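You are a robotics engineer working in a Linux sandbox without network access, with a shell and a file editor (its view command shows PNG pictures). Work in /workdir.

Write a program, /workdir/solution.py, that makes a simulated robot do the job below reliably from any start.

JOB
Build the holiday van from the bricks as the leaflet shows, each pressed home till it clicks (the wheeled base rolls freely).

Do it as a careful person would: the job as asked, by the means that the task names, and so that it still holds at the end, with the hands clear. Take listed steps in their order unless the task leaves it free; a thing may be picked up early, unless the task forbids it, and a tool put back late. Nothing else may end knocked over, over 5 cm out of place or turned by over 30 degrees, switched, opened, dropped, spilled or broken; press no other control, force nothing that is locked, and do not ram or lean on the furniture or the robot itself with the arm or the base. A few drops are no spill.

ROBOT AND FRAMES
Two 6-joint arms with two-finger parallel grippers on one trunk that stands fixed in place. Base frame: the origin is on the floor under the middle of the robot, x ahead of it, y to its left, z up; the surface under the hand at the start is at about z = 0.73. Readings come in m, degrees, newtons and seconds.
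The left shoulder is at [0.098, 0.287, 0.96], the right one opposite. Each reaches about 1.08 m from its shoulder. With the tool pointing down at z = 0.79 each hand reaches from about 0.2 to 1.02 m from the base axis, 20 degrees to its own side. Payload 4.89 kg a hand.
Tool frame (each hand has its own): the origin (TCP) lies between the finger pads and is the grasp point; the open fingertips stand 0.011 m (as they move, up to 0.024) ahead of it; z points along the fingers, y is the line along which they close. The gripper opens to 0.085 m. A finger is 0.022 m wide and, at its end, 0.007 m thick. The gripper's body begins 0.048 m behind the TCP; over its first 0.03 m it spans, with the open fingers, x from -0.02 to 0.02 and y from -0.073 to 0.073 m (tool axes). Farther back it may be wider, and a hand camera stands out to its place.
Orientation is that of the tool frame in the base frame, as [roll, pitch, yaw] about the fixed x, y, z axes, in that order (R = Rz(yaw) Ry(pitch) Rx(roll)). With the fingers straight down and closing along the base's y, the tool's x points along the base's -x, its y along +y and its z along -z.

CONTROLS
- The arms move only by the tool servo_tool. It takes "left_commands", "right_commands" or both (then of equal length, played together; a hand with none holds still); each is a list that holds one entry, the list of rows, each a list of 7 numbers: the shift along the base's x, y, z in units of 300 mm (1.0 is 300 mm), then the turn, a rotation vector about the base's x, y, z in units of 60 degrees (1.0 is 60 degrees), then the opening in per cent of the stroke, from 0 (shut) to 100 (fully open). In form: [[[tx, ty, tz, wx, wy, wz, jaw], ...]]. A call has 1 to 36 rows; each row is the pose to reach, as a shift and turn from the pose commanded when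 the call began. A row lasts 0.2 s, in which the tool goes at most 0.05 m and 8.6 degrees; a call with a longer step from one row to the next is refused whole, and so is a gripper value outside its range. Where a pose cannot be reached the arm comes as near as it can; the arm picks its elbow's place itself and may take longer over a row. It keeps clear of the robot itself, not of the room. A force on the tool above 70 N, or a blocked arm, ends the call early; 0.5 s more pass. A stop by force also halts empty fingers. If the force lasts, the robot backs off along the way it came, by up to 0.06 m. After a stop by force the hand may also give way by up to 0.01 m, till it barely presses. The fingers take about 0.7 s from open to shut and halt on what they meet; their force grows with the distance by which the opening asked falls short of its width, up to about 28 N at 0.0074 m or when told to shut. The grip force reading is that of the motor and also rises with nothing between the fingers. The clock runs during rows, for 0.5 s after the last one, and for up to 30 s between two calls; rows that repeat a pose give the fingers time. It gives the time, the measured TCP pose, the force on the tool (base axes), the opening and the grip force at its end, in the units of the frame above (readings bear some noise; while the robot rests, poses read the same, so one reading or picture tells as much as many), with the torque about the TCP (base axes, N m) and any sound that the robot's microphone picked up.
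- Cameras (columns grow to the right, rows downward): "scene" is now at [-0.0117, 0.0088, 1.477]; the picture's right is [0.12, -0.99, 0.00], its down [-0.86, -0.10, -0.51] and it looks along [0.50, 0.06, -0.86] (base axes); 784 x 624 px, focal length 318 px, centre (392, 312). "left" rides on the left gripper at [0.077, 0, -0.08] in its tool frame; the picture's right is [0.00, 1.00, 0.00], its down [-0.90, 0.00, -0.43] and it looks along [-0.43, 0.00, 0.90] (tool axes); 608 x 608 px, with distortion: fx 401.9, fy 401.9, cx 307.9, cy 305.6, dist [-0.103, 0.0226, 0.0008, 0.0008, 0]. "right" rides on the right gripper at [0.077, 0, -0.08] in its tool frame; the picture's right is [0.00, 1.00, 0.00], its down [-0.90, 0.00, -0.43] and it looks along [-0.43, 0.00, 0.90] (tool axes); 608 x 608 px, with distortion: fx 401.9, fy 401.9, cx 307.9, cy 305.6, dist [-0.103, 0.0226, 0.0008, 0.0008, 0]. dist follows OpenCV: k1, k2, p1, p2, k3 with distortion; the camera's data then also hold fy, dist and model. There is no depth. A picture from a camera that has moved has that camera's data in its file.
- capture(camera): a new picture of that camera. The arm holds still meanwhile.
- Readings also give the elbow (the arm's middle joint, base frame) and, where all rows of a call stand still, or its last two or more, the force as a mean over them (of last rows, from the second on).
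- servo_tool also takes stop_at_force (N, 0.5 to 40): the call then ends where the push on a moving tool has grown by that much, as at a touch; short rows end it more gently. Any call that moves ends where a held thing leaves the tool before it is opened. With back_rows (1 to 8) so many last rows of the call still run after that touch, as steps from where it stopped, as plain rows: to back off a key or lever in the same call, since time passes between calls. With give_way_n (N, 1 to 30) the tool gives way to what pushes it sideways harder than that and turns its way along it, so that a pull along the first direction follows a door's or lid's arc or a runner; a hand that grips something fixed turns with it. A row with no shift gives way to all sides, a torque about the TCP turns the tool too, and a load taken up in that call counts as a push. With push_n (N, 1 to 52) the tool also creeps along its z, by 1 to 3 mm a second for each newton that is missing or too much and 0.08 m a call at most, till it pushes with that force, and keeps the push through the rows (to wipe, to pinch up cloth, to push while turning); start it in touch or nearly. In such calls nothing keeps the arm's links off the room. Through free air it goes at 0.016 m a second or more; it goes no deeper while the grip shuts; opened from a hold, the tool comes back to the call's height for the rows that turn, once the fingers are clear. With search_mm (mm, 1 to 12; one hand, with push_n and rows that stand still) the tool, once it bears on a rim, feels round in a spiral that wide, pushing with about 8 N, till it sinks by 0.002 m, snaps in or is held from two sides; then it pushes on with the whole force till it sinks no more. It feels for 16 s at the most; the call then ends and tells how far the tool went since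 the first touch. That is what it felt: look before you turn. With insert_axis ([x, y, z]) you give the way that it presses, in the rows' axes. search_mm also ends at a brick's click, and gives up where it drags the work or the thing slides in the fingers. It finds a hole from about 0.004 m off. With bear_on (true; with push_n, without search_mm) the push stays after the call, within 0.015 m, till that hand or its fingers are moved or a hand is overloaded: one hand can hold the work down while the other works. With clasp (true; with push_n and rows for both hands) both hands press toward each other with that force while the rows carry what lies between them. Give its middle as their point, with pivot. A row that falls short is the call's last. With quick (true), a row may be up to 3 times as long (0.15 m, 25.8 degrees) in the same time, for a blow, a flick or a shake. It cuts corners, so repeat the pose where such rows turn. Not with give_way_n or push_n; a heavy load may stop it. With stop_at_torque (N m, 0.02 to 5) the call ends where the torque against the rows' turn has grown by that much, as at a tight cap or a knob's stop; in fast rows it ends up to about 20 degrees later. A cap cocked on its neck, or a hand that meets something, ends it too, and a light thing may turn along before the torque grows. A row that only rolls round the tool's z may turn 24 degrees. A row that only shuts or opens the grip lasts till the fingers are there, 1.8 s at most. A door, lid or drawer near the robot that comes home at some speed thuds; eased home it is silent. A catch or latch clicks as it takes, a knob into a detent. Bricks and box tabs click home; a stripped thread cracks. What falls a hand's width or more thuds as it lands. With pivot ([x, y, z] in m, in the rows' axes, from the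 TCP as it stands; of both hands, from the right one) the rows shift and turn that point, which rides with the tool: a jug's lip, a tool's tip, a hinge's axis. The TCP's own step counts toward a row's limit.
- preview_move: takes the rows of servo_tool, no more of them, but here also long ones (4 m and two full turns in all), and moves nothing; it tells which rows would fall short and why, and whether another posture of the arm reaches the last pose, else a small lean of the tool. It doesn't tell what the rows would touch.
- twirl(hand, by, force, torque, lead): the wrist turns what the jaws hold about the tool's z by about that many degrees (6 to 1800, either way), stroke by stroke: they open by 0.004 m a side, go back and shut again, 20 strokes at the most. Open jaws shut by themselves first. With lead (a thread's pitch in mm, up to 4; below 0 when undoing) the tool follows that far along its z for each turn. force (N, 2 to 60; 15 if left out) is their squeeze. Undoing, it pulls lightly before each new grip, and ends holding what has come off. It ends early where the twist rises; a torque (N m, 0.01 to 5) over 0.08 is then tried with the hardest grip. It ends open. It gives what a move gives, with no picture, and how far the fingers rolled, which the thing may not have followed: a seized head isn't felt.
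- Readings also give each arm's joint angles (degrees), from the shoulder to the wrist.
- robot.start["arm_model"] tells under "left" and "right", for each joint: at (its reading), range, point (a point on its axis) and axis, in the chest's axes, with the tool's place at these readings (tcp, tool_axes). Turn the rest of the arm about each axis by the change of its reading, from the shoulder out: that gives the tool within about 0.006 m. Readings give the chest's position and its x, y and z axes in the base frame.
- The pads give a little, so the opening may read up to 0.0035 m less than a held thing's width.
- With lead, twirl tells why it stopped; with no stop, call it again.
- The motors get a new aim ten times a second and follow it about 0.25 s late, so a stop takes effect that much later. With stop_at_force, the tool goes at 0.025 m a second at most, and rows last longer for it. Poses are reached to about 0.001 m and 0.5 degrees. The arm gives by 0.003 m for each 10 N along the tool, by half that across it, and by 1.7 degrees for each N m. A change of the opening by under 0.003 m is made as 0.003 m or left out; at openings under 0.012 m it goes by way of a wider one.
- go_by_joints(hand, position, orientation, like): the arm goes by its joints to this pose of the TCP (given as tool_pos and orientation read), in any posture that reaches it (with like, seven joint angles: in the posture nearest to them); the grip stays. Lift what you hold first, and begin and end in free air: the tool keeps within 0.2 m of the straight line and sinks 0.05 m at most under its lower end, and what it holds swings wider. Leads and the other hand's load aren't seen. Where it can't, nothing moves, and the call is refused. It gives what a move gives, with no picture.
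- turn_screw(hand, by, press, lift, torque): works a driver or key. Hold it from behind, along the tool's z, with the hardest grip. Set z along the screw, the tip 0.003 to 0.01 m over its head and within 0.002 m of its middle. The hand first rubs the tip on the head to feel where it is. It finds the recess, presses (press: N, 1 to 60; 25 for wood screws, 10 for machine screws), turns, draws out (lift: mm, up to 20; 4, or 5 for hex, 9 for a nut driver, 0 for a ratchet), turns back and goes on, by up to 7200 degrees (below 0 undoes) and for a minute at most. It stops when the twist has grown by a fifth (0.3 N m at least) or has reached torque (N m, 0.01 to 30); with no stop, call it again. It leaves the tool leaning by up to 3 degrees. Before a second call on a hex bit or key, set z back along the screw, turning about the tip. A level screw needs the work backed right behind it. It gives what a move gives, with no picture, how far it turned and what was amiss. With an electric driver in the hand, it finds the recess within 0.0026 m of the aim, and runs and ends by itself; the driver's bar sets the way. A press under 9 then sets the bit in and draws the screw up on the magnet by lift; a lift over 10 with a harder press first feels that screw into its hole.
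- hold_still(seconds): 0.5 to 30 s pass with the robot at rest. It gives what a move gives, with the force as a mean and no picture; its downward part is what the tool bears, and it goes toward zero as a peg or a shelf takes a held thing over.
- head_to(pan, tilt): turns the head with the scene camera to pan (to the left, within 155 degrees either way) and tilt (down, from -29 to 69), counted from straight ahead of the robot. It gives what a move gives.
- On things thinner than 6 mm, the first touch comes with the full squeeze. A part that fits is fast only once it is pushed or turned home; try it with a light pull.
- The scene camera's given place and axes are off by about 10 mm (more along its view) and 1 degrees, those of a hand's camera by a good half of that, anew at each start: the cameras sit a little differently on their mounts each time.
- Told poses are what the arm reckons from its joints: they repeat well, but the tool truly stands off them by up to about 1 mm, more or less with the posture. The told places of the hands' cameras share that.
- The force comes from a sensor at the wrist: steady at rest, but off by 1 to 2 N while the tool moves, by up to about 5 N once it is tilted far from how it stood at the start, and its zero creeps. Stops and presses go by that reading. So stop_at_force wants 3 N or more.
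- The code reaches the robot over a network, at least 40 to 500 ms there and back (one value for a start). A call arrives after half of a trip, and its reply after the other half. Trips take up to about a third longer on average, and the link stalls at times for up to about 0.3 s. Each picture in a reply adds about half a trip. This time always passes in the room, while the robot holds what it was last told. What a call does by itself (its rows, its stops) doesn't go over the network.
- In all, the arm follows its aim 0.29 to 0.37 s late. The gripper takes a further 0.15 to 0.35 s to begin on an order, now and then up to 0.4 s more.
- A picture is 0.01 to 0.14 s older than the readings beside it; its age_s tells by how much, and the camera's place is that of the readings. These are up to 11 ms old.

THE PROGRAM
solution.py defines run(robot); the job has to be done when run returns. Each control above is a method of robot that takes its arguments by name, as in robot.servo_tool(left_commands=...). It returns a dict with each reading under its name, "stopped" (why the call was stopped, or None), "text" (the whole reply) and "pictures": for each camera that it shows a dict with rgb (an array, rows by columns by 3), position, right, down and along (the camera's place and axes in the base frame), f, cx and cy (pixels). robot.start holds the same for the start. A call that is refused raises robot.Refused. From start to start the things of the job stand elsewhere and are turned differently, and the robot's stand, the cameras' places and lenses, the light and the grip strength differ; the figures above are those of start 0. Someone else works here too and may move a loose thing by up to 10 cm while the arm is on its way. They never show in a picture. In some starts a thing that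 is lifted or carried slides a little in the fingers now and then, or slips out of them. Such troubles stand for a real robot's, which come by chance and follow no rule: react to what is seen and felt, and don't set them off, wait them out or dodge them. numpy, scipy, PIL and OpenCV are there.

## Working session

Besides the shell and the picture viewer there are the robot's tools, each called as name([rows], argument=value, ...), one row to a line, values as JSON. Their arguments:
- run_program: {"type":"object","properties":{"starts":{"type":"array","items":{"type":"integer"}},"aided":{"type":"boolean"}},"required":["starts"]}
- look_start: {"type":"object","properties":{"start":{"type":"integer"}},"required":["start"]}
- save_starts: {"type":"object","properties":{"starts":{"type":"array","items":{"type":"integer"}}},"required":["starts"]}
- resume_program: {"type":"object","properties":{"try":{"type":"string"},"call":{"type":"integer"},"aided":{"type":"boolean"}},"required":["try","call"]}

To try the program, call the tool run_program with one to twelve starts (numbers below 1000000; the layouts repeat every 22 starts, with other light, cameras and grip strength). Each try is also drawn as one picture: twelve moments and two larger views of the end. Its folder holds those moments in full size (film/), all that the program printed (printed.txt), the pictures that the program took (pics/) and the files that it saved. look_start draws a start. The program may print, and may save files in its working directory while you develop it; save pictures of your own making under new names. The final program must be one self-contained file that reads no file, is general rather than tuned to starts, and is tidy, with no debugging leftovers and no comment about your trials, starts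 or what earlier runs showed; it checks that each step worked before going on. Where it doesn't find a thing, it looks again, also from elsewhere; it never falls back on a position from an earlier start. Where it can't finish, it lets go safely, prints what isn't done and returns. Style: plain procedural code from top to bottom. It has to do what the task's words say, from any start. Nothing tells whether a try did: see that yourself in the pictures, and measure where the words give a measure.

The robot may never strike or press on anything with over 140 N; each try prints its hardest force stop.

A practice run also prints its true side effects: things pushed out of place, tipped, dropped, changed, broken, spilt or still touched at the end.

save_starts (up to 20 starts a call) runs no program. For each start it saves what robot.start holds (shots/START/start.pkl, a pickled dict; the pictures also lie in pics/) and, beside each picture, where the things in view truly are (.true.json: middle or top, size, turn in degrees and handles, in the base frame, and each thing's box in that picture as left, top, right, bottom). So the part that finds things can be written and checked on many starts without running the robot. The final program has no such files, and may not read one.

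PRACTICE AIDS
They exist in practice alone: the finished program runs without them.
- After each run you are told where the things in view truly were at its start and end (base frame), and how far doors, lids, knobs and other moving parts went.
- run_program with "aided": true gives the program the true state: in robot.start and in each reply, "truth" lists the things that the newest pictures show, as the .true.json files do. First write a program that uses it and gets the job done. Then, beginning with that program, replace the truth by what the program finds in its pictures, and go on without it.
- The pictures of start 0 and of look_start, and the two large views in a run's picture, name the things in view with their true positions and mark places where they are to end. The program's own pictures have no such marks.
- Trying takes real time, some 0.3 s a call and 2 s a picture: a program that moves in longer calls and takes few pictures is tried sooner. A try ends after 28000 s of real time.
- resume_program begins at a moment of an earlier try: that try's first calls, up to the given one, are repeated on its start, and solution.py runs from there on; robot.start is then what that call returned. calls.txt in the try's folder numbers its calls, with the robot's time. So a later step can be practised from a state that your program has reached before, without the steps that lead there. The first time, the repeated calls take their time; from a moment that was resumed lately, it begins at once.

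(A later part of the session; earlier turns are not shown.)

run_program(starts=[110,111,112,113,116,117,121,123,127,128,129,130])

```text
start 110: the program ran to its end; ended at 921 s after 479 calls; force stops 1, the hardest at 70 N; side effects: none; picture: runs/022_start110/film.png
truly, at the start (base frame, m): dark grey wheeled base middle [0.509, 0.111, 0.76], turned -92.0 degrees; blue two-by-four brick middle [0.324, 0.065, 0.754], turned -156.0 degrees; blue two-by-four brick middle [0.417, 0.311, 0.754], turned -177.0 degrees; blue two-by-four brick middle [0.371, 0.44, 0.746], turned 178.0 degrees; blue two-by-four sloped brick middle [0.462, -0.316, 0.754], turned -3.0 degrees; blue two-by-four brick middle [0.487, 0.397, 0.754], turned -71.0 degrees; white one-by-four window frame middle [0.327, 0.269, 0.763], turned 53.0 degrees; white one-by-three window frame middle [0.286, 0.364, 0.763], turned -167.0 degrees; white one-by-three window frame middle [0.314, 0.13, 0.763], turned -3.0 degrees; blue two-by-four brick middle [0.398, -0.172, 0.754], turned 44.0 degrees; white three-by-four building plate middle [0.286, -0.025, 0.747], turned -85.0 degrees; white three-by-four building plate middle [0.481, -0.239, 0.747], turned 159.0 degrees; red two-by-two brick middle [0.312, -0.227, 0.754], turned 103.0 degrees; yellow two-by-two brick middle [0.438, 0.218, 0.754], turned 42.0 degrees; green round brick middle [0.309, -0.361, 0.754], turned 147.0 degrees; toy wheel middle [0.548, 0.061, 0.756], turned to -0.0 degrees (shut 0.0, open 360.0)
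truly, at the end (base frame, m): dark grey wheeled base middle [0.512, 0.133, 0.76], turned -94.0 degrees; blue two-by-four brick middle [0.513, 0.149, 0.786], turned -4.0 degrees; blue two-by-four brick middle [0.511, 0.117, 0.786], turned -4.0 degrees; blue two-by-four brick middle [0.515, 0.181, 0.824], turned -4.0 degrees; blue two-by-four sloped brick middle [0.509, 0.085, 0.786], turned -94.0 degrees; blue two-by-four brick middle [0.515, 0.181, 0.786], turned -4.0 degrees; white one-by-four window frame middle [0.51, 0.109, 0.814], turned -4.0 degrees; white one-by-three window frame middle [0.489, 0.143, 0.815], turned -94.0 degrees; blue two-by-four brick middle [0.515, 0.181, 0.805], turned 176.0 degrees; white three-by-four building plate middle [0.515, 0.173, 0.837], turned -4.0 degrees; white three-by-four building plate middle [0.511, 0.125, 0.837], turned -4.0 degrees; red two-by-two brick middle [0.515, 0.181, 0.85], turned 176.0 degrees; yellow two-by-two brick middle [0.513, 0.149, 0.85], turned 176.0 degrees; green round brick middle [0.511, 0.117, 0.85], turned 86.0 degrees; toy wheel middle [0.475, 0.185, 0.756], turned to -69.5 degrees (shut 0.0, open 360.0)
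truly, parts that move: toy wheel turns from 0 (shut) to 360 (open) degrees: -0 at the start, -69.5 to 14.3 on the way, -69.5 at the end
The van is built.
built 14 real 1798 s, 479 calls, cpu 154 s, 339 MB

start 111: the program ran to its end; ended at 937 s after 414 calls; force stops 0; side effects: none; picture: runs/022_start111/film.png
truly, at the start (base frame, m): dark grey wheeled base middle [0.668, 0.135, 0.76], turned 88.0 degrees; blue two-by-four brick middle [0.621, -0.304, 0.754], turned -133.0 degrees; blue two-by-four brick middle [0.599, 0.345, 0.746], turned -178.0 degrees; blue two-by-four brick middle [0.419, 0.165, 0.749], turned 109.0 degrees; blue two-by-four sloped brick middle [0.482, -0.311, 0.754], turned 135.0 degrees; blue two-by-four brick middle [0.582, 0.254, 0.754], turned -37.0 degrees; white one-by-four window frame middle [0.501, -0.089, 0.763], turned -81.0 degrees; white one-by-three window frame middle [0.45, 0.319, 0.763], turned -60.0 degrees; white one-by-three window frame middle [0.467, 0.255, 0.763], turned -151.0 degrees; blue two-by-four brick middle [0.441, 0.001, 0.754], turned -126.0 degrees; white three-by-four building plate middle [0.564, 0.086, 0.747], turned -88.0 degrees; white three-by-four building plate middle [0.638, -0.217, 0.747], turned 38.0 degrees; red two-by-two brick middle [0.476, -0.409, 0.754], turned 55.0 degrees; yellow two-by-two brick middle [0.569, 0.155, 0.754], turned -21.0 degrees; green round brick middle [0.608, -0.429, 0.754], turned -159.0 degrees; toy wheel middle [0.629, 0.185, 0.756], turned to -0.0 degrees (shut 0.0, open 360.0)
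truly, at the end (base frame, m): dark grey wheeled base middle [0.672, 0.146, 0.76], turned 89.0 degrees; blue two-by-four brick middle [0.673, 0.194, 0.805], turned -1.0 degrees; blue two-by-four brick middle [0.673, 0.194, 0.824], turned -1.0 degrees; blue two-by-four brick middle [0.672, 0.13, 0.786], turned -1.0 degrees; blue two-by-four sloped brick middle [0.671, 0.098, 0.786], turned -91.0 degrees; blue two-by-four brick middle [0.672, 0.162, 0.786], turned -1.0 degrees; white one-by-four window frame middle [0.672, 0.122, 0.815], turned -1.0 degrees; white one-by-three window frame middle [0.648, 0.154, 0.815], turned -91.0 degrees; white one-by-three window frame middle [0.696, 0.153, 0.814], turned -91.0 degrees; blue two-by-four brick middle [0.673, 0.194, 0.786], turned -1.0 degrees; white three-by-four building plate middle [0.673, 0.186, 0.837], turned -1.0 degrees; white three-by-four building plate middle [0.672, 0.138, 0.837], turned -1.0 degrees; red two-by-two brick middle [0.673, 0.194, 0.85], turned 179.0 degrees; yellow two-by-two brick middle [0.672, 0.162, 0.85], turned 89.0 degrees; green round brick middle [0.672, 0.13, 0.85], turned -1.0 degrees
truly, parts that move: toy wheel turns from 0 (shut) to 360 (open) degrees: -0 at the start, -12.8 to 35.4 on the way, 35.4 at the end
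The van is built.
built 14 real 1723 s, 414 calls, cpu 112 s, 346 MB

start 112: the program ran to its end; ended at 1069 s after 485 calls; force stops 0; side effects: none; picture: runs/022_start112/film.png
truly, at the start (base frame, m): dark grey wheeled base middle [0.653, 0.21, 0.76], turned -46.0 degrees; blue two-by-four brick middle [0.58, -0.076, 0.742], turned -45.0 degrees; blue two-by-four brick middle [0.418, 0.291, 0.754], turned 135.0 degrees; blue two-by-four brick middle [0.521, 0.256, 0.754], turned -95.0 degrees; blue two-by-four sloped brick middle [0.965, -0.2, 0.752], turned 24.0 degrees; blue two-by-four brick middle [0.478, 0.328, 0.754], turned -155.0 degrees; white one-by-four window frame middle [0.383, 0.201, 0.763], turned -117.0 degrees; white one-by-three window frame middle [0.497, 0.188, 0.763], turned -77.0 degrees; white one-by-three window frame middle [0.477, 0.072, 0.763], turned 30.0 degrees; blue two-by-four brick middle [0.857, -0.084, 0.754], turned 87.0 degrees; white three-by-four building plate middle [0.555, 0.035, 0.747], turned 29.0 degrees; white three-by-four building plate middle [0.66, -0.114, 0.747], turned 94.0 degrees; red two-by-two brick middle [0.895, -0.271, 0.75], turned -91.0 degrees; yellow two-by-two brick middle [0.426, 0.389, 0.754], turned 168.0 degrees; green round brick middle [0.829, -0.19, 0.754], turned 17.0 degrees; toy wheel middle [0.647, 0.273, 0.756], turned to -0.0 degrees (shut 0.0, open 360.0)
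truly, at the end (base frame, m): dark grey wheeled base middle [0.665, 0.211, 0.76], turned -48.0 degrees; blue two-by-four brick middle [0.633, 0.246, 0.786], turned 42.0 degrees; blue two-by-four brick middle [0.633, 0.246, 0.805], turned -138.0 degrees; blue two-by-four brick middle [0.676, 0.199, 0.786], turned 42.0 degrees; blue two-by-four sloped brick middle [0.697, 0.175, 0.786], turned -48.0 degrees; blue two-by-four brick middle [0.654, 0.223, 0.786], turned 42.0 degrees; white one-by-four window frame middle [0.681, 0.193, 0.815], turned -138.0 degrees; white one-by-three window frame middle [0.642, 0.201, 0.814], turned -48.0 degrees; blue two-by-four brick middle [0.633, 0.246, 0.824], turned -138.0 degrees; white three-by-four building plate middle [0.638, 0.241, 0.837], turned -138.0 degrees; white three-by-four building plate middle [0.67, 0.205, 0.837], turned 42.0 degrees; red two-by-two brick middle [0.633, 0.246, 0.85], turned 42.0 degrees; yellow two-by-two brick middle [0.654, 0.223, 0.85], turned -48.0 degrees; green round brick middle [0.676, 0.199, 0.85], turned 42.0 degrees
truly, parts that move: toy wheel turns from 0 (shut) to 360 (open) degrees: -0 at the start, -31.1 to 74.5 on the way, -20.8 at the end
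The green slipped out of the fingers.
The van is built.
built 14 real 1916 s, 483 calls, cpu 147 s, 349 MB

start 113: the program ran to its end; ended at 851 s after 443 calls; force stops 0; side effects: none; picture: runs/022_start113/film.png
truly, at the start (base frame, m): dark grey wheeled base middle [0.667, 0.204, 0.76], turned -45.0 degrees; blue two-by-four brick middle [0.821, 0.008, 0.754], turned -44.0 degrees; blue two-by-four brick middle [0.431, 0.283, 0.754], turned 136.0 degrees; blue two-by-four brick middle [0.511, 0.064, 0.754], turned -11.0 degrees; blue two-by-four sloped brick middle [0.759, -0.022, 0.754], turned 166.0 degrees; blue two-by-four brick middle [0.291, 0.264, 0.747], turned -126.0 degrees; white one-by-four window frame middle [0.383, 0.234, 0.763], turned 3.0 degrees; white one-by-three window frame middle [0.378, 0.32, 0.763], turned -112.0 degrees; white one-by-three window frame middle [0.541, 0.163, 0.763], turned 79.0 degrees; blue two-by-four brick middle [0.913, -0.12, 0.754], turned 144.0 degrees; white three-by-four building plate middle [0.576, -0.005, 0.747], turned 12.0 degrees; white three-by-four building plate middle [0.776, -0.226, 0.747], turned 96.0 degrees; red two-by-two brick middle [0.929, -0.263, 0.748], turned -134.0 degrees; yellow two-by-two brick middle [0.447, 0.339, 0.754], turned -4.0 degrees; green round brick middle [0.826, -0.294, 0.748], turned -21.0 degrees; toy wheel middle [0.661, 0.267, 0.756], turned to -0.0 degrees (shut 0.0, open 360.0)
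truly, at the end (base frame, m): dark grey wheeled base middle [0.669, 0.18, 0.76], turned -50.0 degrees; blue two-by-four brick middle [0.68, 0.167, 0.786], turned 40.0 degrees; blue two-by-four brick middle [0.639, 0.217, 0.786], turned -140.0 degrees; blue two-by-four brick middle [0.659, 0.192, 0.786], turned 40.0 degrees; blue two-by-four sloped brick middle [0.7, 0.143, 0.786], turned -50.0 degrees; blue two-by-four brick middle [0.639, 0.217, 0.824], turned -140.0 degrees; white one-by-four window frame middle [0.685, 0.161, 0.814], turned 40.0 degrees; white one-by-three window frame middle [0.646, 0.171, 0.815], turned -50.0 degrees; blue two-by-four brick middle [0.639, 0.217, 0.805], turned -140.0 degrees; white three-by-four building plate middle [0.644, 0.211, 0.837], turned 40.0 degrees; white three-by-four building plate middle [0.675, 0.174, 0.837], turned 40.0 degrees; red two-by-two brick middle [0.639, 0.217, 0.85], turned 40.0 degrees; yellow two-by-two brick middle [0.659, 0.192, 0.85], turned 130.0 degrees; green round brick middle [0.68, 0.168, 0.85], turned -140.0 degrees
truly, parts that move: toy wheel turns from 0 (shut) to 360 (open) degrees: -0 at the start, -0 to 123.2 on the way, 44.4 at the end
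The green slipped out of the fingers.
The van is built.
built 14 real 1674 s, 443 calls, cpu 145 s, 336 MB

start 116: the program ran to its end; ended at 886 s after 407 calls; force stops 0; side effects: none; picture: runs/022_start116/film.png
truly, at the start (base frame, m): dark grey wheeled base middle [0.566, 0.072, 0.76], turned -90.0 degrees; blue two-by-four brick middle [0.5, -0.267, 0.754], turned 137.0 degrees; blue two-by-four brick middle [0.478, 0.33, 0.754], turned 117.0 degrees; blue two-by-four brick middle [0.484, 0.234, 0.754], turned -6.0 degrees; blue two-by-four sloped brick middle [0.536, -0.354, 0.754], turned -80.0 degrees; blue two-by-four brick middle [0.538, 0.298, 0.754], turned 87.0 degrees; white one-by-four window frame middle [0.409, 0.329, 0.763], turned 92.0 degrees; white one-by-three window frame middle [0.338, 0.306, 0.763], turned -179.0 degrees; white one-by-three window frame middle [0.398, 0.025, 0.763], turned -129.0 degrees; blue two-by-four brick middle [0.404, -0.445, 0.748], turned -178.0 degrees; white three-by-four building plate middle [0.464, 0.136, 0.747], turned -88.0 degrees; white three-by-four building plate middle [0.349, -0.232, 0.747], turned 43.0 degrees; red two-by-two brick middle [0.338, -0.056, 0.754], turned 129.0 degrees; yellow two-by-two brick middle [0.336, 0.145, 0.754], turned -97.0 degrees; green round brick middle [0.392, -0.336, 0.754], turned -2.0 degrees; toy wheel middle [0.526, 0.122, 0.756], turned to -0.0 degrees (shut 0.0, open 360.0)
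truly, at the end (base frame, m): dark grey wheeled base middle [0.56, 0.074, 0.76], turned -92.0 degrees; blue two-by-four brick middle [0.562, 0.122, 0.805], turned 178.0 degrees; blue two-by-four brick middle [0.562, 0.122, 0.786], turned 178.0 degrees; blue two-by-four brick middle [0.561, 0.09, 0.786], turned -2.0 degrees; blue two-by-four sloped brick middle [0.558, 0.027, 0.786], turned -92.0 degrees; blue two-by-four brick middle [0.56, 0.058, 0.786], turned -2.0 degrees; white one-by-four window frame middle [0.559, 0.05, 0.815], turned -2.0 degrees; white one-by-three window frame middle [0.537, 0.083, 0.815], turned -92.0 degrees; white one-by-three window frame middle [0.585, 0.081, 0.815], turned -92.0 degrees; blue two-by-four brick middle [0.562, 0.122, 0.824], turned 178.0 degrees; white three-by-four building plate middle [0.562, 0.114, 0.837], turned -2.0 degrees; white three-by-four building plate middle [0.56, 0.066, 0.837], turned -2.0 degrees; red two-by-two brick middle [0.562, 0.122, 0.85], turned 178.0 degrees; yellow two-by-two brick middle [0.561, 0.091, 0.85], turned -2.0 degrees; green round brick middle [0.56, 0.058, 0.85], turned 177.0 degrees
truly, parts that move: toy wheel turns from 0 (shut) to 360 (open) degrees: -0 at the start, -16.9 to 28 on the way, -15.9 at the end
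The red slipped out of the fingers.
The van is built.
built 14 real 1643 s, 407 calls, cpu 114 s, 336 MB

start 117: the program ran to its end; ended at 1082 s after 478 calls; force stops 0; side effects: none; picture: runs/022_start117/film.png
truly, at the start (base frame, m): dark grey wheeled base middle [0.667, 0.199, 0.76], turned -45.0 degrees; blue two-by-four brick middle [0.824, -0.033, 0.754], turned -141.0 degrees; blue two-by-four brick middle [0.379, 0.309, 0.754], turned 49.0 degrees; blue two-by-four brick middle [0.551, 0.257, 0.754], turned 147.0 degrees; blue two-by-four sloped brick middle [0.632, -0.06, 0.754], turned 98.0 degrees; blue two-by-four brick middle [0.452, 0.369, 0.754], turned 131.0 degrees; white one-by-four window frame middle [0.506, 0.092, 0.763], turned 174.0 degrees; white one-by-three window frame middle [0.362, 0.2, 0.763], turned 174.0 degrees; white one-by-three window frame middle [0.463, 0.286, 0.763], turned -15.0 degrees; blue two-by-four brick middle [0.925, -0.144, 0.754], turned 80.0 degrees; white three-by-four building plate middle [0.55, 0.171, 0.747], turned -43.0 degrees; white three-by-four building plate middle [0.711, -0.151, 0.747], turned -83.0 degrees; red two-by-two brick middle [0.96, -0.24, 0.749], turned 93.0 degrees; yellow two-by-two brick middle [0.579, 0.023, 0.754], turned -39.0 degrees; green round brick middle [0.73, 0.004, 0.754], turned 45.0 degrees; van leaflet middle [0.894, 0.356, 0.863], turned -54.0 degrees
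truly, at the end (base frame, m): dark grey wheeled base middle [0.697, 0.19, 0.76], turned -43.0 degrees; blue two-by-four brick middle [0.708, 0.179, 0.786], turned 47.0 degrees; blue two-by-four brick middle [0.662, 0.223, 0.805], turned -133.0 degrees; blue two-by-four brick middle [0.685, 0.201, 0.786], turned 47.0 degrees; blue two-by-four sloped brick middle [0.731, 0.157, 0.786], turned -43.0 degrees; blue two-by-four brick middle [0.662, 0.223, 0.786], turned -133.0 degrees; white one-by-four window frame middle [0.714, 0.173, 0.815], turned 46.0 degrees; white one-by-three window frame middle [0.674, 0.178, 0.815], turned 137.0 degrees; blue two-by-four brick middle [0.662, 0.223, 0.824], turned -133.0 degrees; white three-by-four building plate middle [0.668, 0.217, 0.837], turned 47.0 degrees; white three-by-four building plate middle [0.702, 0.184, 0.837], turned 47.0 degrees; red two-by-two brick middle [0.662, 0.223, 0.85], turned -134.0 degrees; yellow two-by-two brick middle [0.685, 0.201, 0.85], turned 136.0 degrees; green round brick middle [0.708, 0.179, 0.85], turned -133.0 degrees
truly, parts that move: toy wheel turns from 0 (shut) to 360 (open) degrees: -0 at the start, -5.8 to 113.5 on the way, 113.5 at the end
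The van is built.
built 14 real 1909 s, 478 calls, cpu 119 s, 337 MB

start 121: the program ran to its end; ended at 871 s after 418 calls; force stops 0; side effects: none; picture: runs/022_start121/film.png
truly, at the start (base frame, m): dark grey wheeled base middle [0.516, 0.022, 0.76], turned -90.0 degrees; blue two-by-four brick middle [0.314, -0.03, 0.754], turned 59.0 degrees; blue two-by-four brick middle [0.407, 0.318, 0.754], turned 140.0 degrees; blue two-by-four brick middle [0.483, 0.153, 0.754], turned 93.0 degrees; blue two-by-four sloped brick middle [0.443, -0.235, 0.754], turned -72.0 degrees; blue two-by-four brick middle [0.291, 0.083, 0.754], turned -167.0 degrees; white one-by-four window frame middle [0.322, 0.299, 0.763], turned -38.0 degrees; white one-by-three window frame middle [0.425, 0.209, 0.763], turned -169.0 degrees; white one-by-three window frame middle [0.268, 0.23, 0.758], turned 11.0 degrees; blue two-by-four brick middle [0.363, -0.416, 0.754], turned -60.0 degrees; white three-by-four building plate middle [0.414, 0.086, 0.747], turned -88.0 degrees; white three-by-four building plate middle [0.333, -0.146, 0.747], turned -106.0 degrees; red two-by-two brick middle [0.486, -0.435, 0.754], turned 25.0 degrees; yellow two-by-two brick middle [0.27, 0.17, 0.749], turned 64.0 degrees; green round brick middle [0.46, -0.36, 0.754], turned 129.0 degrees; toy wheel middle [0.556, 0.071, 0.756], turned to -0.0 degrees (shut 0.0, open 360.0)
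truly, at the end (base frame, m): dark grey wheeled base middle [0.516, 0.02, 0.76], turned -90.0 degrees; blue two-by-four brick middle [0.516, 0.068, 0.786], turned 0.0 degrees; blue two-by-four brick middle [0.516, 0.068, 0.805], turned 0.0 degrees; blue two-by-four brick middle [0.516, 0.036, 0.786], turned -180.0 degrees; blue two-by-four sloped brick middle [0.516, -0.028, 0.786], turned -90.0 degrees; blue two-by-four brick middle [0.516, 0.004, 0.786], turned 0.0 degrees; white one-by-four window frame middle [0.516, -0.004, 0.814], turned -180.0 degrees; white one-by-three window frame middle [0.54, 0.028, 0.814], turned -90.0 degrees; white one-by-three window frame middle [0.492, 0.028, 0.814], turned 90.0 degrees; blue two-by-four brick middle [0.516, 0.068, 0.824], turned 0.0 degrees; white three-by-four building plate middle [0.516, 0.06, 0.837], turned 0.0 degrees; white three-by-four building plate middle [0.516, 0.012, 0.837], turned -180.0 degrees; red two-by-two brick middle [0.516, 0.068, 0.85], turned 90.0 degrees; yellow two-by-two brick middle [0.516, 0.036, 0.85], turned -180.0 degrees; green round brick middle [0.516, 0.004, 0.85], turned -90.0 degrees
truly, parts that move: toy wheel turns from 0 (shut) to 360 (open) degrees: -0 at the start, -0 to 39 on the way, 27.5 at the end
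The window slipped out of the fingers.
The van is built.
built 14 real 1596 s, 418 calls, cpu 139 s, 344 MB

start 123: the program ran to its end; ended at 1520 s after 566 calls; force stops 0; side effects: none; picture: runs/022_start123/film.png
truly, at the start (base frame, m): dark grey wheeled base middle [0.454, 0.025, 0.76], turned -90.0 degrees; blue two-by-four brick middle [0.236, -0.063, 0.754], turned 110.0 degrees; blue two-by-four brick middle [0.421, 0.155, 0.754], turned 93.0 degrees; blue two-by-four sloped brick middle [0.416, -0.312, 0.754], turned -60.0 degrees; blue two-by-four brick middle [0.411, 0.271, 0.754], turned -174.0 degrees; white one-by-four window frame middle [0.237, 0.176, 0.763], turned 21.0 degrees; white one-by-three window frame middle [0.381, 0.346, 0.738], turned 7.0 degrees; white one-by-three window frame middle [0.238, 0.063, 0.763], turned -47.0 degrees; blue two-by-four brick middle [0.325, -0.338, 0.754], turned -37.0 degrees; white three-by-four building plate middle [0.343, 0.117, 0.747], turned 109.0 degrees; white three-by-four building plate middle [0.238, -0.177, 0.747], turned 169.0 degrees; red two-by-two brick middle [0.382, -0.448, 0.754], turned 23.0 degrees; yellow two-by-two brick middle [0.306, 0.338, 0.747], turned 90.0 degrees; green round brick middle [0.427, -0.224, 0.754], turned 134.0 degrees; toy wheel middle [0.494, 0.074, 0.756], turned to -0.0 degrees (shut 0.0, open 360.0); toy wheel middle [0.414, 0.074, 0.756], turned to -0.0 degrees (shut 0.0, open 360.0)
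truly, at the end (base frame, m): dark grey wheeled base middle [0.459, 0.03, 0.76], turned -89.0 degrees; blue two-by-four brick middle [0.248, -0.49, 0.751], turned 140.0 degrees; blue two-by-four brick middle [0.459, 0.078, 0.786], turned -179.0 degrees; blue two-by-four brick middle [0.459, 0.046, 0.786], turned -179.0 degrees; blue two-by-four sloped brick middle [0.46, -0.018, 0.786], turned -89.0 degrees; blue two-by-four brick middle [0.459, 0.014, 0.786], turned -179.0 degrees; white one-by-four window frame middle [0.459, 0.006, 0.815], turned 1.0 degrees; white one-by-three window frame middle [0.465, 0.196, 0.75], turned -90.0 degrees; white one-by-three window frame middle [0.483, 0.038, 0.815], turned 90.0 degrees; blue two-by-four brick middle [0.459, 0.078, 0.805], turned 1.0 degrees; white three-by-four building plate middle [0.344, 0.117, 0.747], turned 109.0 degrees; white three-by-four building plate middle [0.238, -0.177, 0.747], turned 169.0 degrees; red two-by-two brick middle [0.382, -0.448, 0.754], turned 23.0 degrees; green round brick middle [0.428, -0.224, 0.754], turned 134.0 degrees; toy wheel middle [0.418, 0.079, 0.756], turned to 14.5 degrees (shut 0.0, open 360.0); toy wheel middle [0.499, 0.08, 0.756], turned to -36.7 degrees (shut 0.0, open 360.0)
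truly, parts that move: toy wheel turns from 0 (shut) to 360 (open) degrees: -0 at the start, -0 to -0 on the way, -0 at the end; toy wheel turns from 0 (shut) to 360 (open) degrees: -0 at the start, -0 to -0 on the way, -0 at the end; toy wheel turns from 0 (shut) to 360 (open) degrees: -0 at the start, -39.6 to 28.4 on the way, 14.5 at the end; toy wheel turns from 0 (shut) to 360 (open) degrees: 14.5 at the start, 14.5 to 14.5 on the way, 14.5 at the end; toy wheel turns from 0 (shut) to 360 (open) degrees: -36.7 at the start, -36.7 to -36.7 on the way, -36.7 at the end
Not done: the window of step 5 and all after it aren't on.
built 7 real 2414 s, 566 calls, cpu 227 s, 337 MB

start 127: the program ran to its end; ended at 1016 s after 477 calls; force stops 0; side effects: none; picture: runs/022_start127/film.png
truly, at the start (base frame, m): dark grey wheeled base middle [0.722, 0.211, 0.76], turned -45.0 degrees; blue two-by-four brick middle [0.822, -0.209, 0.754], turned 11.0 degrees; blue two-by-four brick middle [0.428, 0.27, 0.754], turned -23.0 degrees; blue two-by-four brick middle [0.671, -0.004, 0.754], turned -149.0 degrees; blue two-by-four sloped brick middle [0.754, -0.096, 0.754], turned -41.0 degrees; blue two-by-four brick middle [0.566, 0.098, 0.754], turned -93.0 degrees; white one-by-four window frame middle [0.511, 0.193, 0.763], turned -70.0 degrees; white one-by-three window frame middle [0.432, 0.187, 0.763], turned 160.0 degrees; white one-by-three window frame middle [0.591, 0.176, 0.763], turned 168.0 degrees; blue two-by-four brick middle [0.942, -0.295, 0.751], turned 114.0 degrees; white three-by-four building plate middle [0.6, 0.274, 0.747], turned 125.0 degrees; white three-by-four building plate middle [0.805, -0.001, 0.747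], turned -99.0 degrees; red two-by-two brick middle [0.907, -0.024, 0.754], turned 152.0 degrees; yellow two-by-two brick middle [0.585, 0.005, 0.749], turned 94.0 degrees; green round brick middle [0.824, -0.112, 0.754], turned -42.0 degrees; toy wheel middle [0.659, 0.217, 0.756], turned to -0.0 degrees (shut 0.0, open 360.0)
truly, at the end (base frame, m): dark grey wheeled base middle [0.743, 0.191, 0.76], turned -51.0 degrees; blue two-by-four brick middle [0.713, 0.228, 0.805], turned -141.0 degrees; blue two-by-four brick middle [0.753, 0.179, 0.786], turned 39.0 degrees; blue two-by-four brick middle [0.733, 0.204, 0.786], turned 39.0 degrees; blue two-by-four sloped brick middle [0.774, 0.154, 0.786], turned -51.0 degrees; blue two-by-four brick middle [0.713, 0.228, 0.786], turned -141.0 degrees; white one-by-four window frame middle [0.759, 0.173, 0.814], turned -141.0 degrees; white one-by-three window frame middle [0.72, 0.182, 0.814], turned -51.0 degrees; blue two-by-four brick middle [0.713, 0.228, 0.824], turned -141.0 degrees; white three-by-four building plate middle [0.718, 0.222, 0.837], turned 39.0 degrees; white three-by-four building plate middle [0.748, 0.185, 0.837], turned 39.0 degrees; red two-by-two brick middle [0.713, 0.229, 0.85], turned -51.0 degrees; yellow two-by-two brick middle [0.733, 0.204, 0.85], turned -51.0 degrees; green round brick middle [0.753, 0.179, 0.85], turned -51.0 degrees
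truly, parts that move: toy wheel turns from 0 (shut) to 360 (open) degrees: -0 at the start, -13 to 149.7 on the way, 54.8 at the end
The van is built.
built 14 real 1839 s, 477 calls, cpu 151 s, 348 MB

start 128: the program ran to its end; ended at 855 s after 379 calls; force stops 0; side effects: none; picture: runs/022_start128/film.png
truly, at the start (base frame, m): dark grey wheeled base middle [0.566, 0.022, 0.76], turned -90.0 degrees; blue two-by-four brick middle [0.513, -0.192, 0.754], turned -69.0 degrees; blue two-by-four brick middle [0.313, 0.216, 0.747], turned 97.0 degrees; blue two-by-four brick middle [0.383, 0.338, 0.747], turned 180.0 degrees; blue two-by-four sloped brick middle [0.418, -0.476, 0.754], turned 171.0 degrees; blue two-by-four brick middle [0.535, 0.328, 0.751], turned 89.0 degrees; white one-by-four window frame middle [0.396, -0.169, 0.763], turned 41.0 degrees; white one-by-three window frame middle [0.358, 0.031, 0.763], turned 76.0 degrees; white one-by-three window frame middle [0.4, -0.04, 0.763], turned 27.0 degrees; blue two-by-four brick middle [0.325, -0.281, 0.751], turned -11.0 degrees; white three-by-four building plate middle [0.527, 0.152, 0.747], turned 32.0 degrees; white three-by-four building plate middle [0.541, -0.352, 0.747], turned 163.0 degrees; red two-by-two brick middle [0.5, -0.448, 0.754], turned 15.0 degrees; yellow two-by-two brick middle [0.423, 0.155, 0.754], turned -159.0 degrees; green round brick middle [0.325, -0.466, 0.748], turned 89.0 degrees; toy wheel middle [0.606, 0.071, 0.756], turned to -0.0 degrees (shut 0.0, open 360.0)
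truly, at the end (base frame, m): dark grey wheeled base middle [0.568, 0.046, 0.76], turned -90.0 degrees; blue two-by-four brick middle [0.568, 0.062, 0.786], turned 0.0 degrees; blue two-by-four brick middle [0.568, 0.03, 0.786], turned 0.0 degrees; blue two-by-four brick middle [0.568, 0.093, 0.808], turned 180.0 degrees; blue two-by-four sloped brick middle [0.567, -0.002, 0.786], turned -90.0 degrees; blue two-by-four brick middle [0.568, 0.094, 0.786], turned 0.0 degrees; white one-by-four window frame middle [0.568, 0.02, 0.815], turned 0.0 degrees; white one-by-three window frame middle [0.358, 0.031, 0.763], turned 76.0 degrees; white one-by-three window frame middle [0.556, -0.131, 0.763], turned 30.0 degrees; blue two-by-four brick middle [0.326, -0.272, 0.751], turned -1.0 degrees; white three-by-four building plate middle [0.527, 0.152, 0.747], turned 32.0 degrees; white three-by-four building plate middle [0.541, -0.352, 0.747], turned 163.0 degrees; red two-by-two brick middle [0.5, -0.448, 0.754], turned 15.0 degrees; yellow two-by-two brick middle [0.423, 0.155, 0.754], turned -159.0 degrees; green round brick middle [0.325, -0.465, 0.748], turned 89.0 degrees
truly, parts that move: toy wheel turns from 0 (shut) to 360 (open) degrees: -0 at the start, -99.1 to 2.4 on the way, -99.1 at the end
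The window isn't on yet: something is in its way.
The window isn't on yet: something is in its way.
The window isn't on yet: something is in its way.
The window isn't on yet: something is in its way.
The window isn't on yet: it sits askew in the fingers.
Not done: the window of step 5 and all after it aren't on.
built 6 real 1716 s, 379 calls, cpu 189 s, 340 MB

start 129: the program ran to its end; ended at 1255 s after 513 calls; force stops 1, the hardest at 70 N; side effects: none; picture: runs/022_start129/film.png
truly, at the start (base frame, m): dark grey wheeled base middle [0.667, 0.204, 0.76], turned -45.0 degrees; blue two-by-four brick middle [0.84, -0.116, 0.754], turned -177.0 degrees; blue two-by-four brick middle [0.431, 0.283, 0.754], turned 136.0 degrees; blue two-by-four brick middle [0.535, 0.076, 0.754], turned -123.0 degrees; blue two-by-four sloped brick middle [0.563, -0.064, 0.746], turned -177.0 degrees; blue two-by-four brick middle [0.488, 0.344, 0.754], turned 132.0 degrees; white one-by-four window frame middle [0.397, 0.181, 0.763], turned 108.0 degrees; white one-by-three window frame middle [0.334, 0.27, 0.763], turned -21.0 degrees; white one-by-three window frame middle [0.628, -0.011, 0.763], turned -41.0 degrees; blue two-by-four brick middle [0.885, -0.201, 0.754], turned -35.0 degrees; white three-by-four building plate middle [0.435, 0.401, 0.745], turned -133.0 degrees; white three-by-four building plate middle [0.687, -0.128, 0.747], turned -151.0 degrees; red two-by-two brick middle [0.764, 0.017, 0.754], turned 123.0 degrees; yellow two-by-two brick middle [0.537, 0.287, 0.754], turned 1.0 degrees; green round brick middle [0.964, -0.148, 0.754], turned -92.0 degrees; toy wheel middle [0.604, 0.21, 0.756], turned to -0.0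 degrees (shut 0.0, open 360.0)
truly, at the end (base frame, m): dark grey wheeled base middle [0.671, 0.182, 0.76], turned -46.0 degrees; blue two-by-four brick middle [0.638, 0.216, 0.805], turned -136.0 degrees; blue two-by-four brick middle [0.682, 0.17, 0.786], turned 44.0 degrees; blue two-by-four brick middle [0.66, 0.193, 0.786], turned 44.0 degrees; blue two-by-four sloped brick middle [0.704, 0.147, 0.786], turned -46.0 degrees; blue two-by-four brick middle [0.638, 0.217, 0.786], turned 44.0 degrees; white one-by-four window frame middle [0.688, 0.164, 0.815], turned 44.0 degrees; white one-by-three window frame middle [0.648, 0.171, 0.815], turned 134.0 degrees; blue two-by-four brick middle [0.638, 0.217, 0.824], turned -136.0 degrees; white three-by-four building plate middle [0.676, 0.176, 0.837], turned -136.0 degrees; white three-by-four building plate middle [0.643, 0.211, 0.837], turned -136.0 degrees; red two-by-two brick middle [0.638, 0.217, 0.85], turned 134.0 degrees; yellow two-by-two brick middle [0.66, 0.193, 0.85], turned -136.0 degrees; green round brick middle [0.682, 0.17, 0.85], turned -137.0 degrees
truly, parts that move: toy wheel turns from 0 (shut) to 360 (open) degrees: -0 at the start, -0 to 138.2 on the way, 36.8 at the end
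The van is built.
built 14 real 2269 s, 513 calls, cpu 342 s, 412 MB

start 130: the program ran to its end; ended at 900 s after 412 calls; force stops 0; side effects: none; picture: runs/022_start130/film.png
truly, at the start (base frame, m): dark grey wheeled base middle [0.561, 0.118, 0.76], turned -91.0 degrees; blue two-by-four brick middle [0.482, -0.09, 0.754], turned -132.0 degrees; blue two-by-four brick middle [0.347, 0.344, 0.754], turned -156.0 degrees; blue two-by-four brick middle [0.529, 0.249, 0.754], turned 93.0 degrees; blue two-by-four sloped brick middle [0.328, -0.171, 0.754], turned 105.0 degrees; blue two-by-four brick middle [0.493, 0.431, 0.749], turned 18.0 degrees; white one-by-four window frame middle [0.508, 0.342, 0.763], turned 41.0 degrees; white one-by-three window frame middle [0.313, 0.406, 0.758], turned -173.0 degrees; white one-by-three window frame middle [0.34, 0.069, 0.763], turned 92.0 degrees; blue two-by-four brick middle [0.357, -0.37, 0.754], turned 95.0 degrees; white three-by-four building plate middle [0.438, 0.225, 0.747], turned 133.0 degrees; white three-by-four building plate middle [0.534, -0.283, 0.747], turned 67.0 degrees; red two-by-two brick middle [0.456, -0.394, 0.75], turned -136.0 degrees; yellow two-by-two brick middle [0.389, 0.123, 0.754], turned 74.0 degrees; green round brick middle [0.41, -0.139, 0.754], turned -149.0 degrees; toy wheel middle [0.601, 0.167, 0.756], turned to -0.0 degrees (shut 0.0, open 360.0)
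truly, at the end (base frame, m): dark grey wheeled base middle [0.575, 0.127, 0.76], turned -93.0 degrees; blue two-by-four brick middle [0.578, 0.175, 0.786], turned -3.0 degrees; blue two-by-four brick middle [0.575, 0.111, 0.786], turned 177.0 degrees; blue two-by-four brick middle [0.576, 0.143, 0.786], turned 177.0 degrees; blue two-by-four sloped brick middle [0.573, 0.079, 0.786], turned -93.0 degrees; blue two-by-four brick middle [0.578, 0.175, 0.805], turned -3.0 degrees; white one-by-four window frame middle [0.574, 0.103, 0.815], turned -3.0 degrees; white one-by-three window frame middle [0.552, 0.137, 0.815], turned -93.0 degrees; blue two-by-four brick middle [0.578, 0.175, 0.824], turned 177.0 degrees; white three-by-four building plate middle [0.578, 0.167, 0.837], turned 177.0 degrees; white three-by-four building plate middle [0.575, 0.119, 0.837], turned -3.0 degrees; red two-by-two brick middle [0.578, 0.175, 0.85], turned -3.0 degrees; yellow two-by-two brick middle [0.577, 0.143, 0.85], turned 177.0 degrees; green round brick middle [0.575, 0.111, 0.85], turned -3.0 degrees
truly, parts that move: toy wheel turns from 0 (shut) to 360 (open) degrees: -0 at the start, -58.7 to 22.1 on the way, -16.1 at the end
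The van is built.
built 14 real 1702 s, 412 calls, cpu 132 s, 342 MB
```

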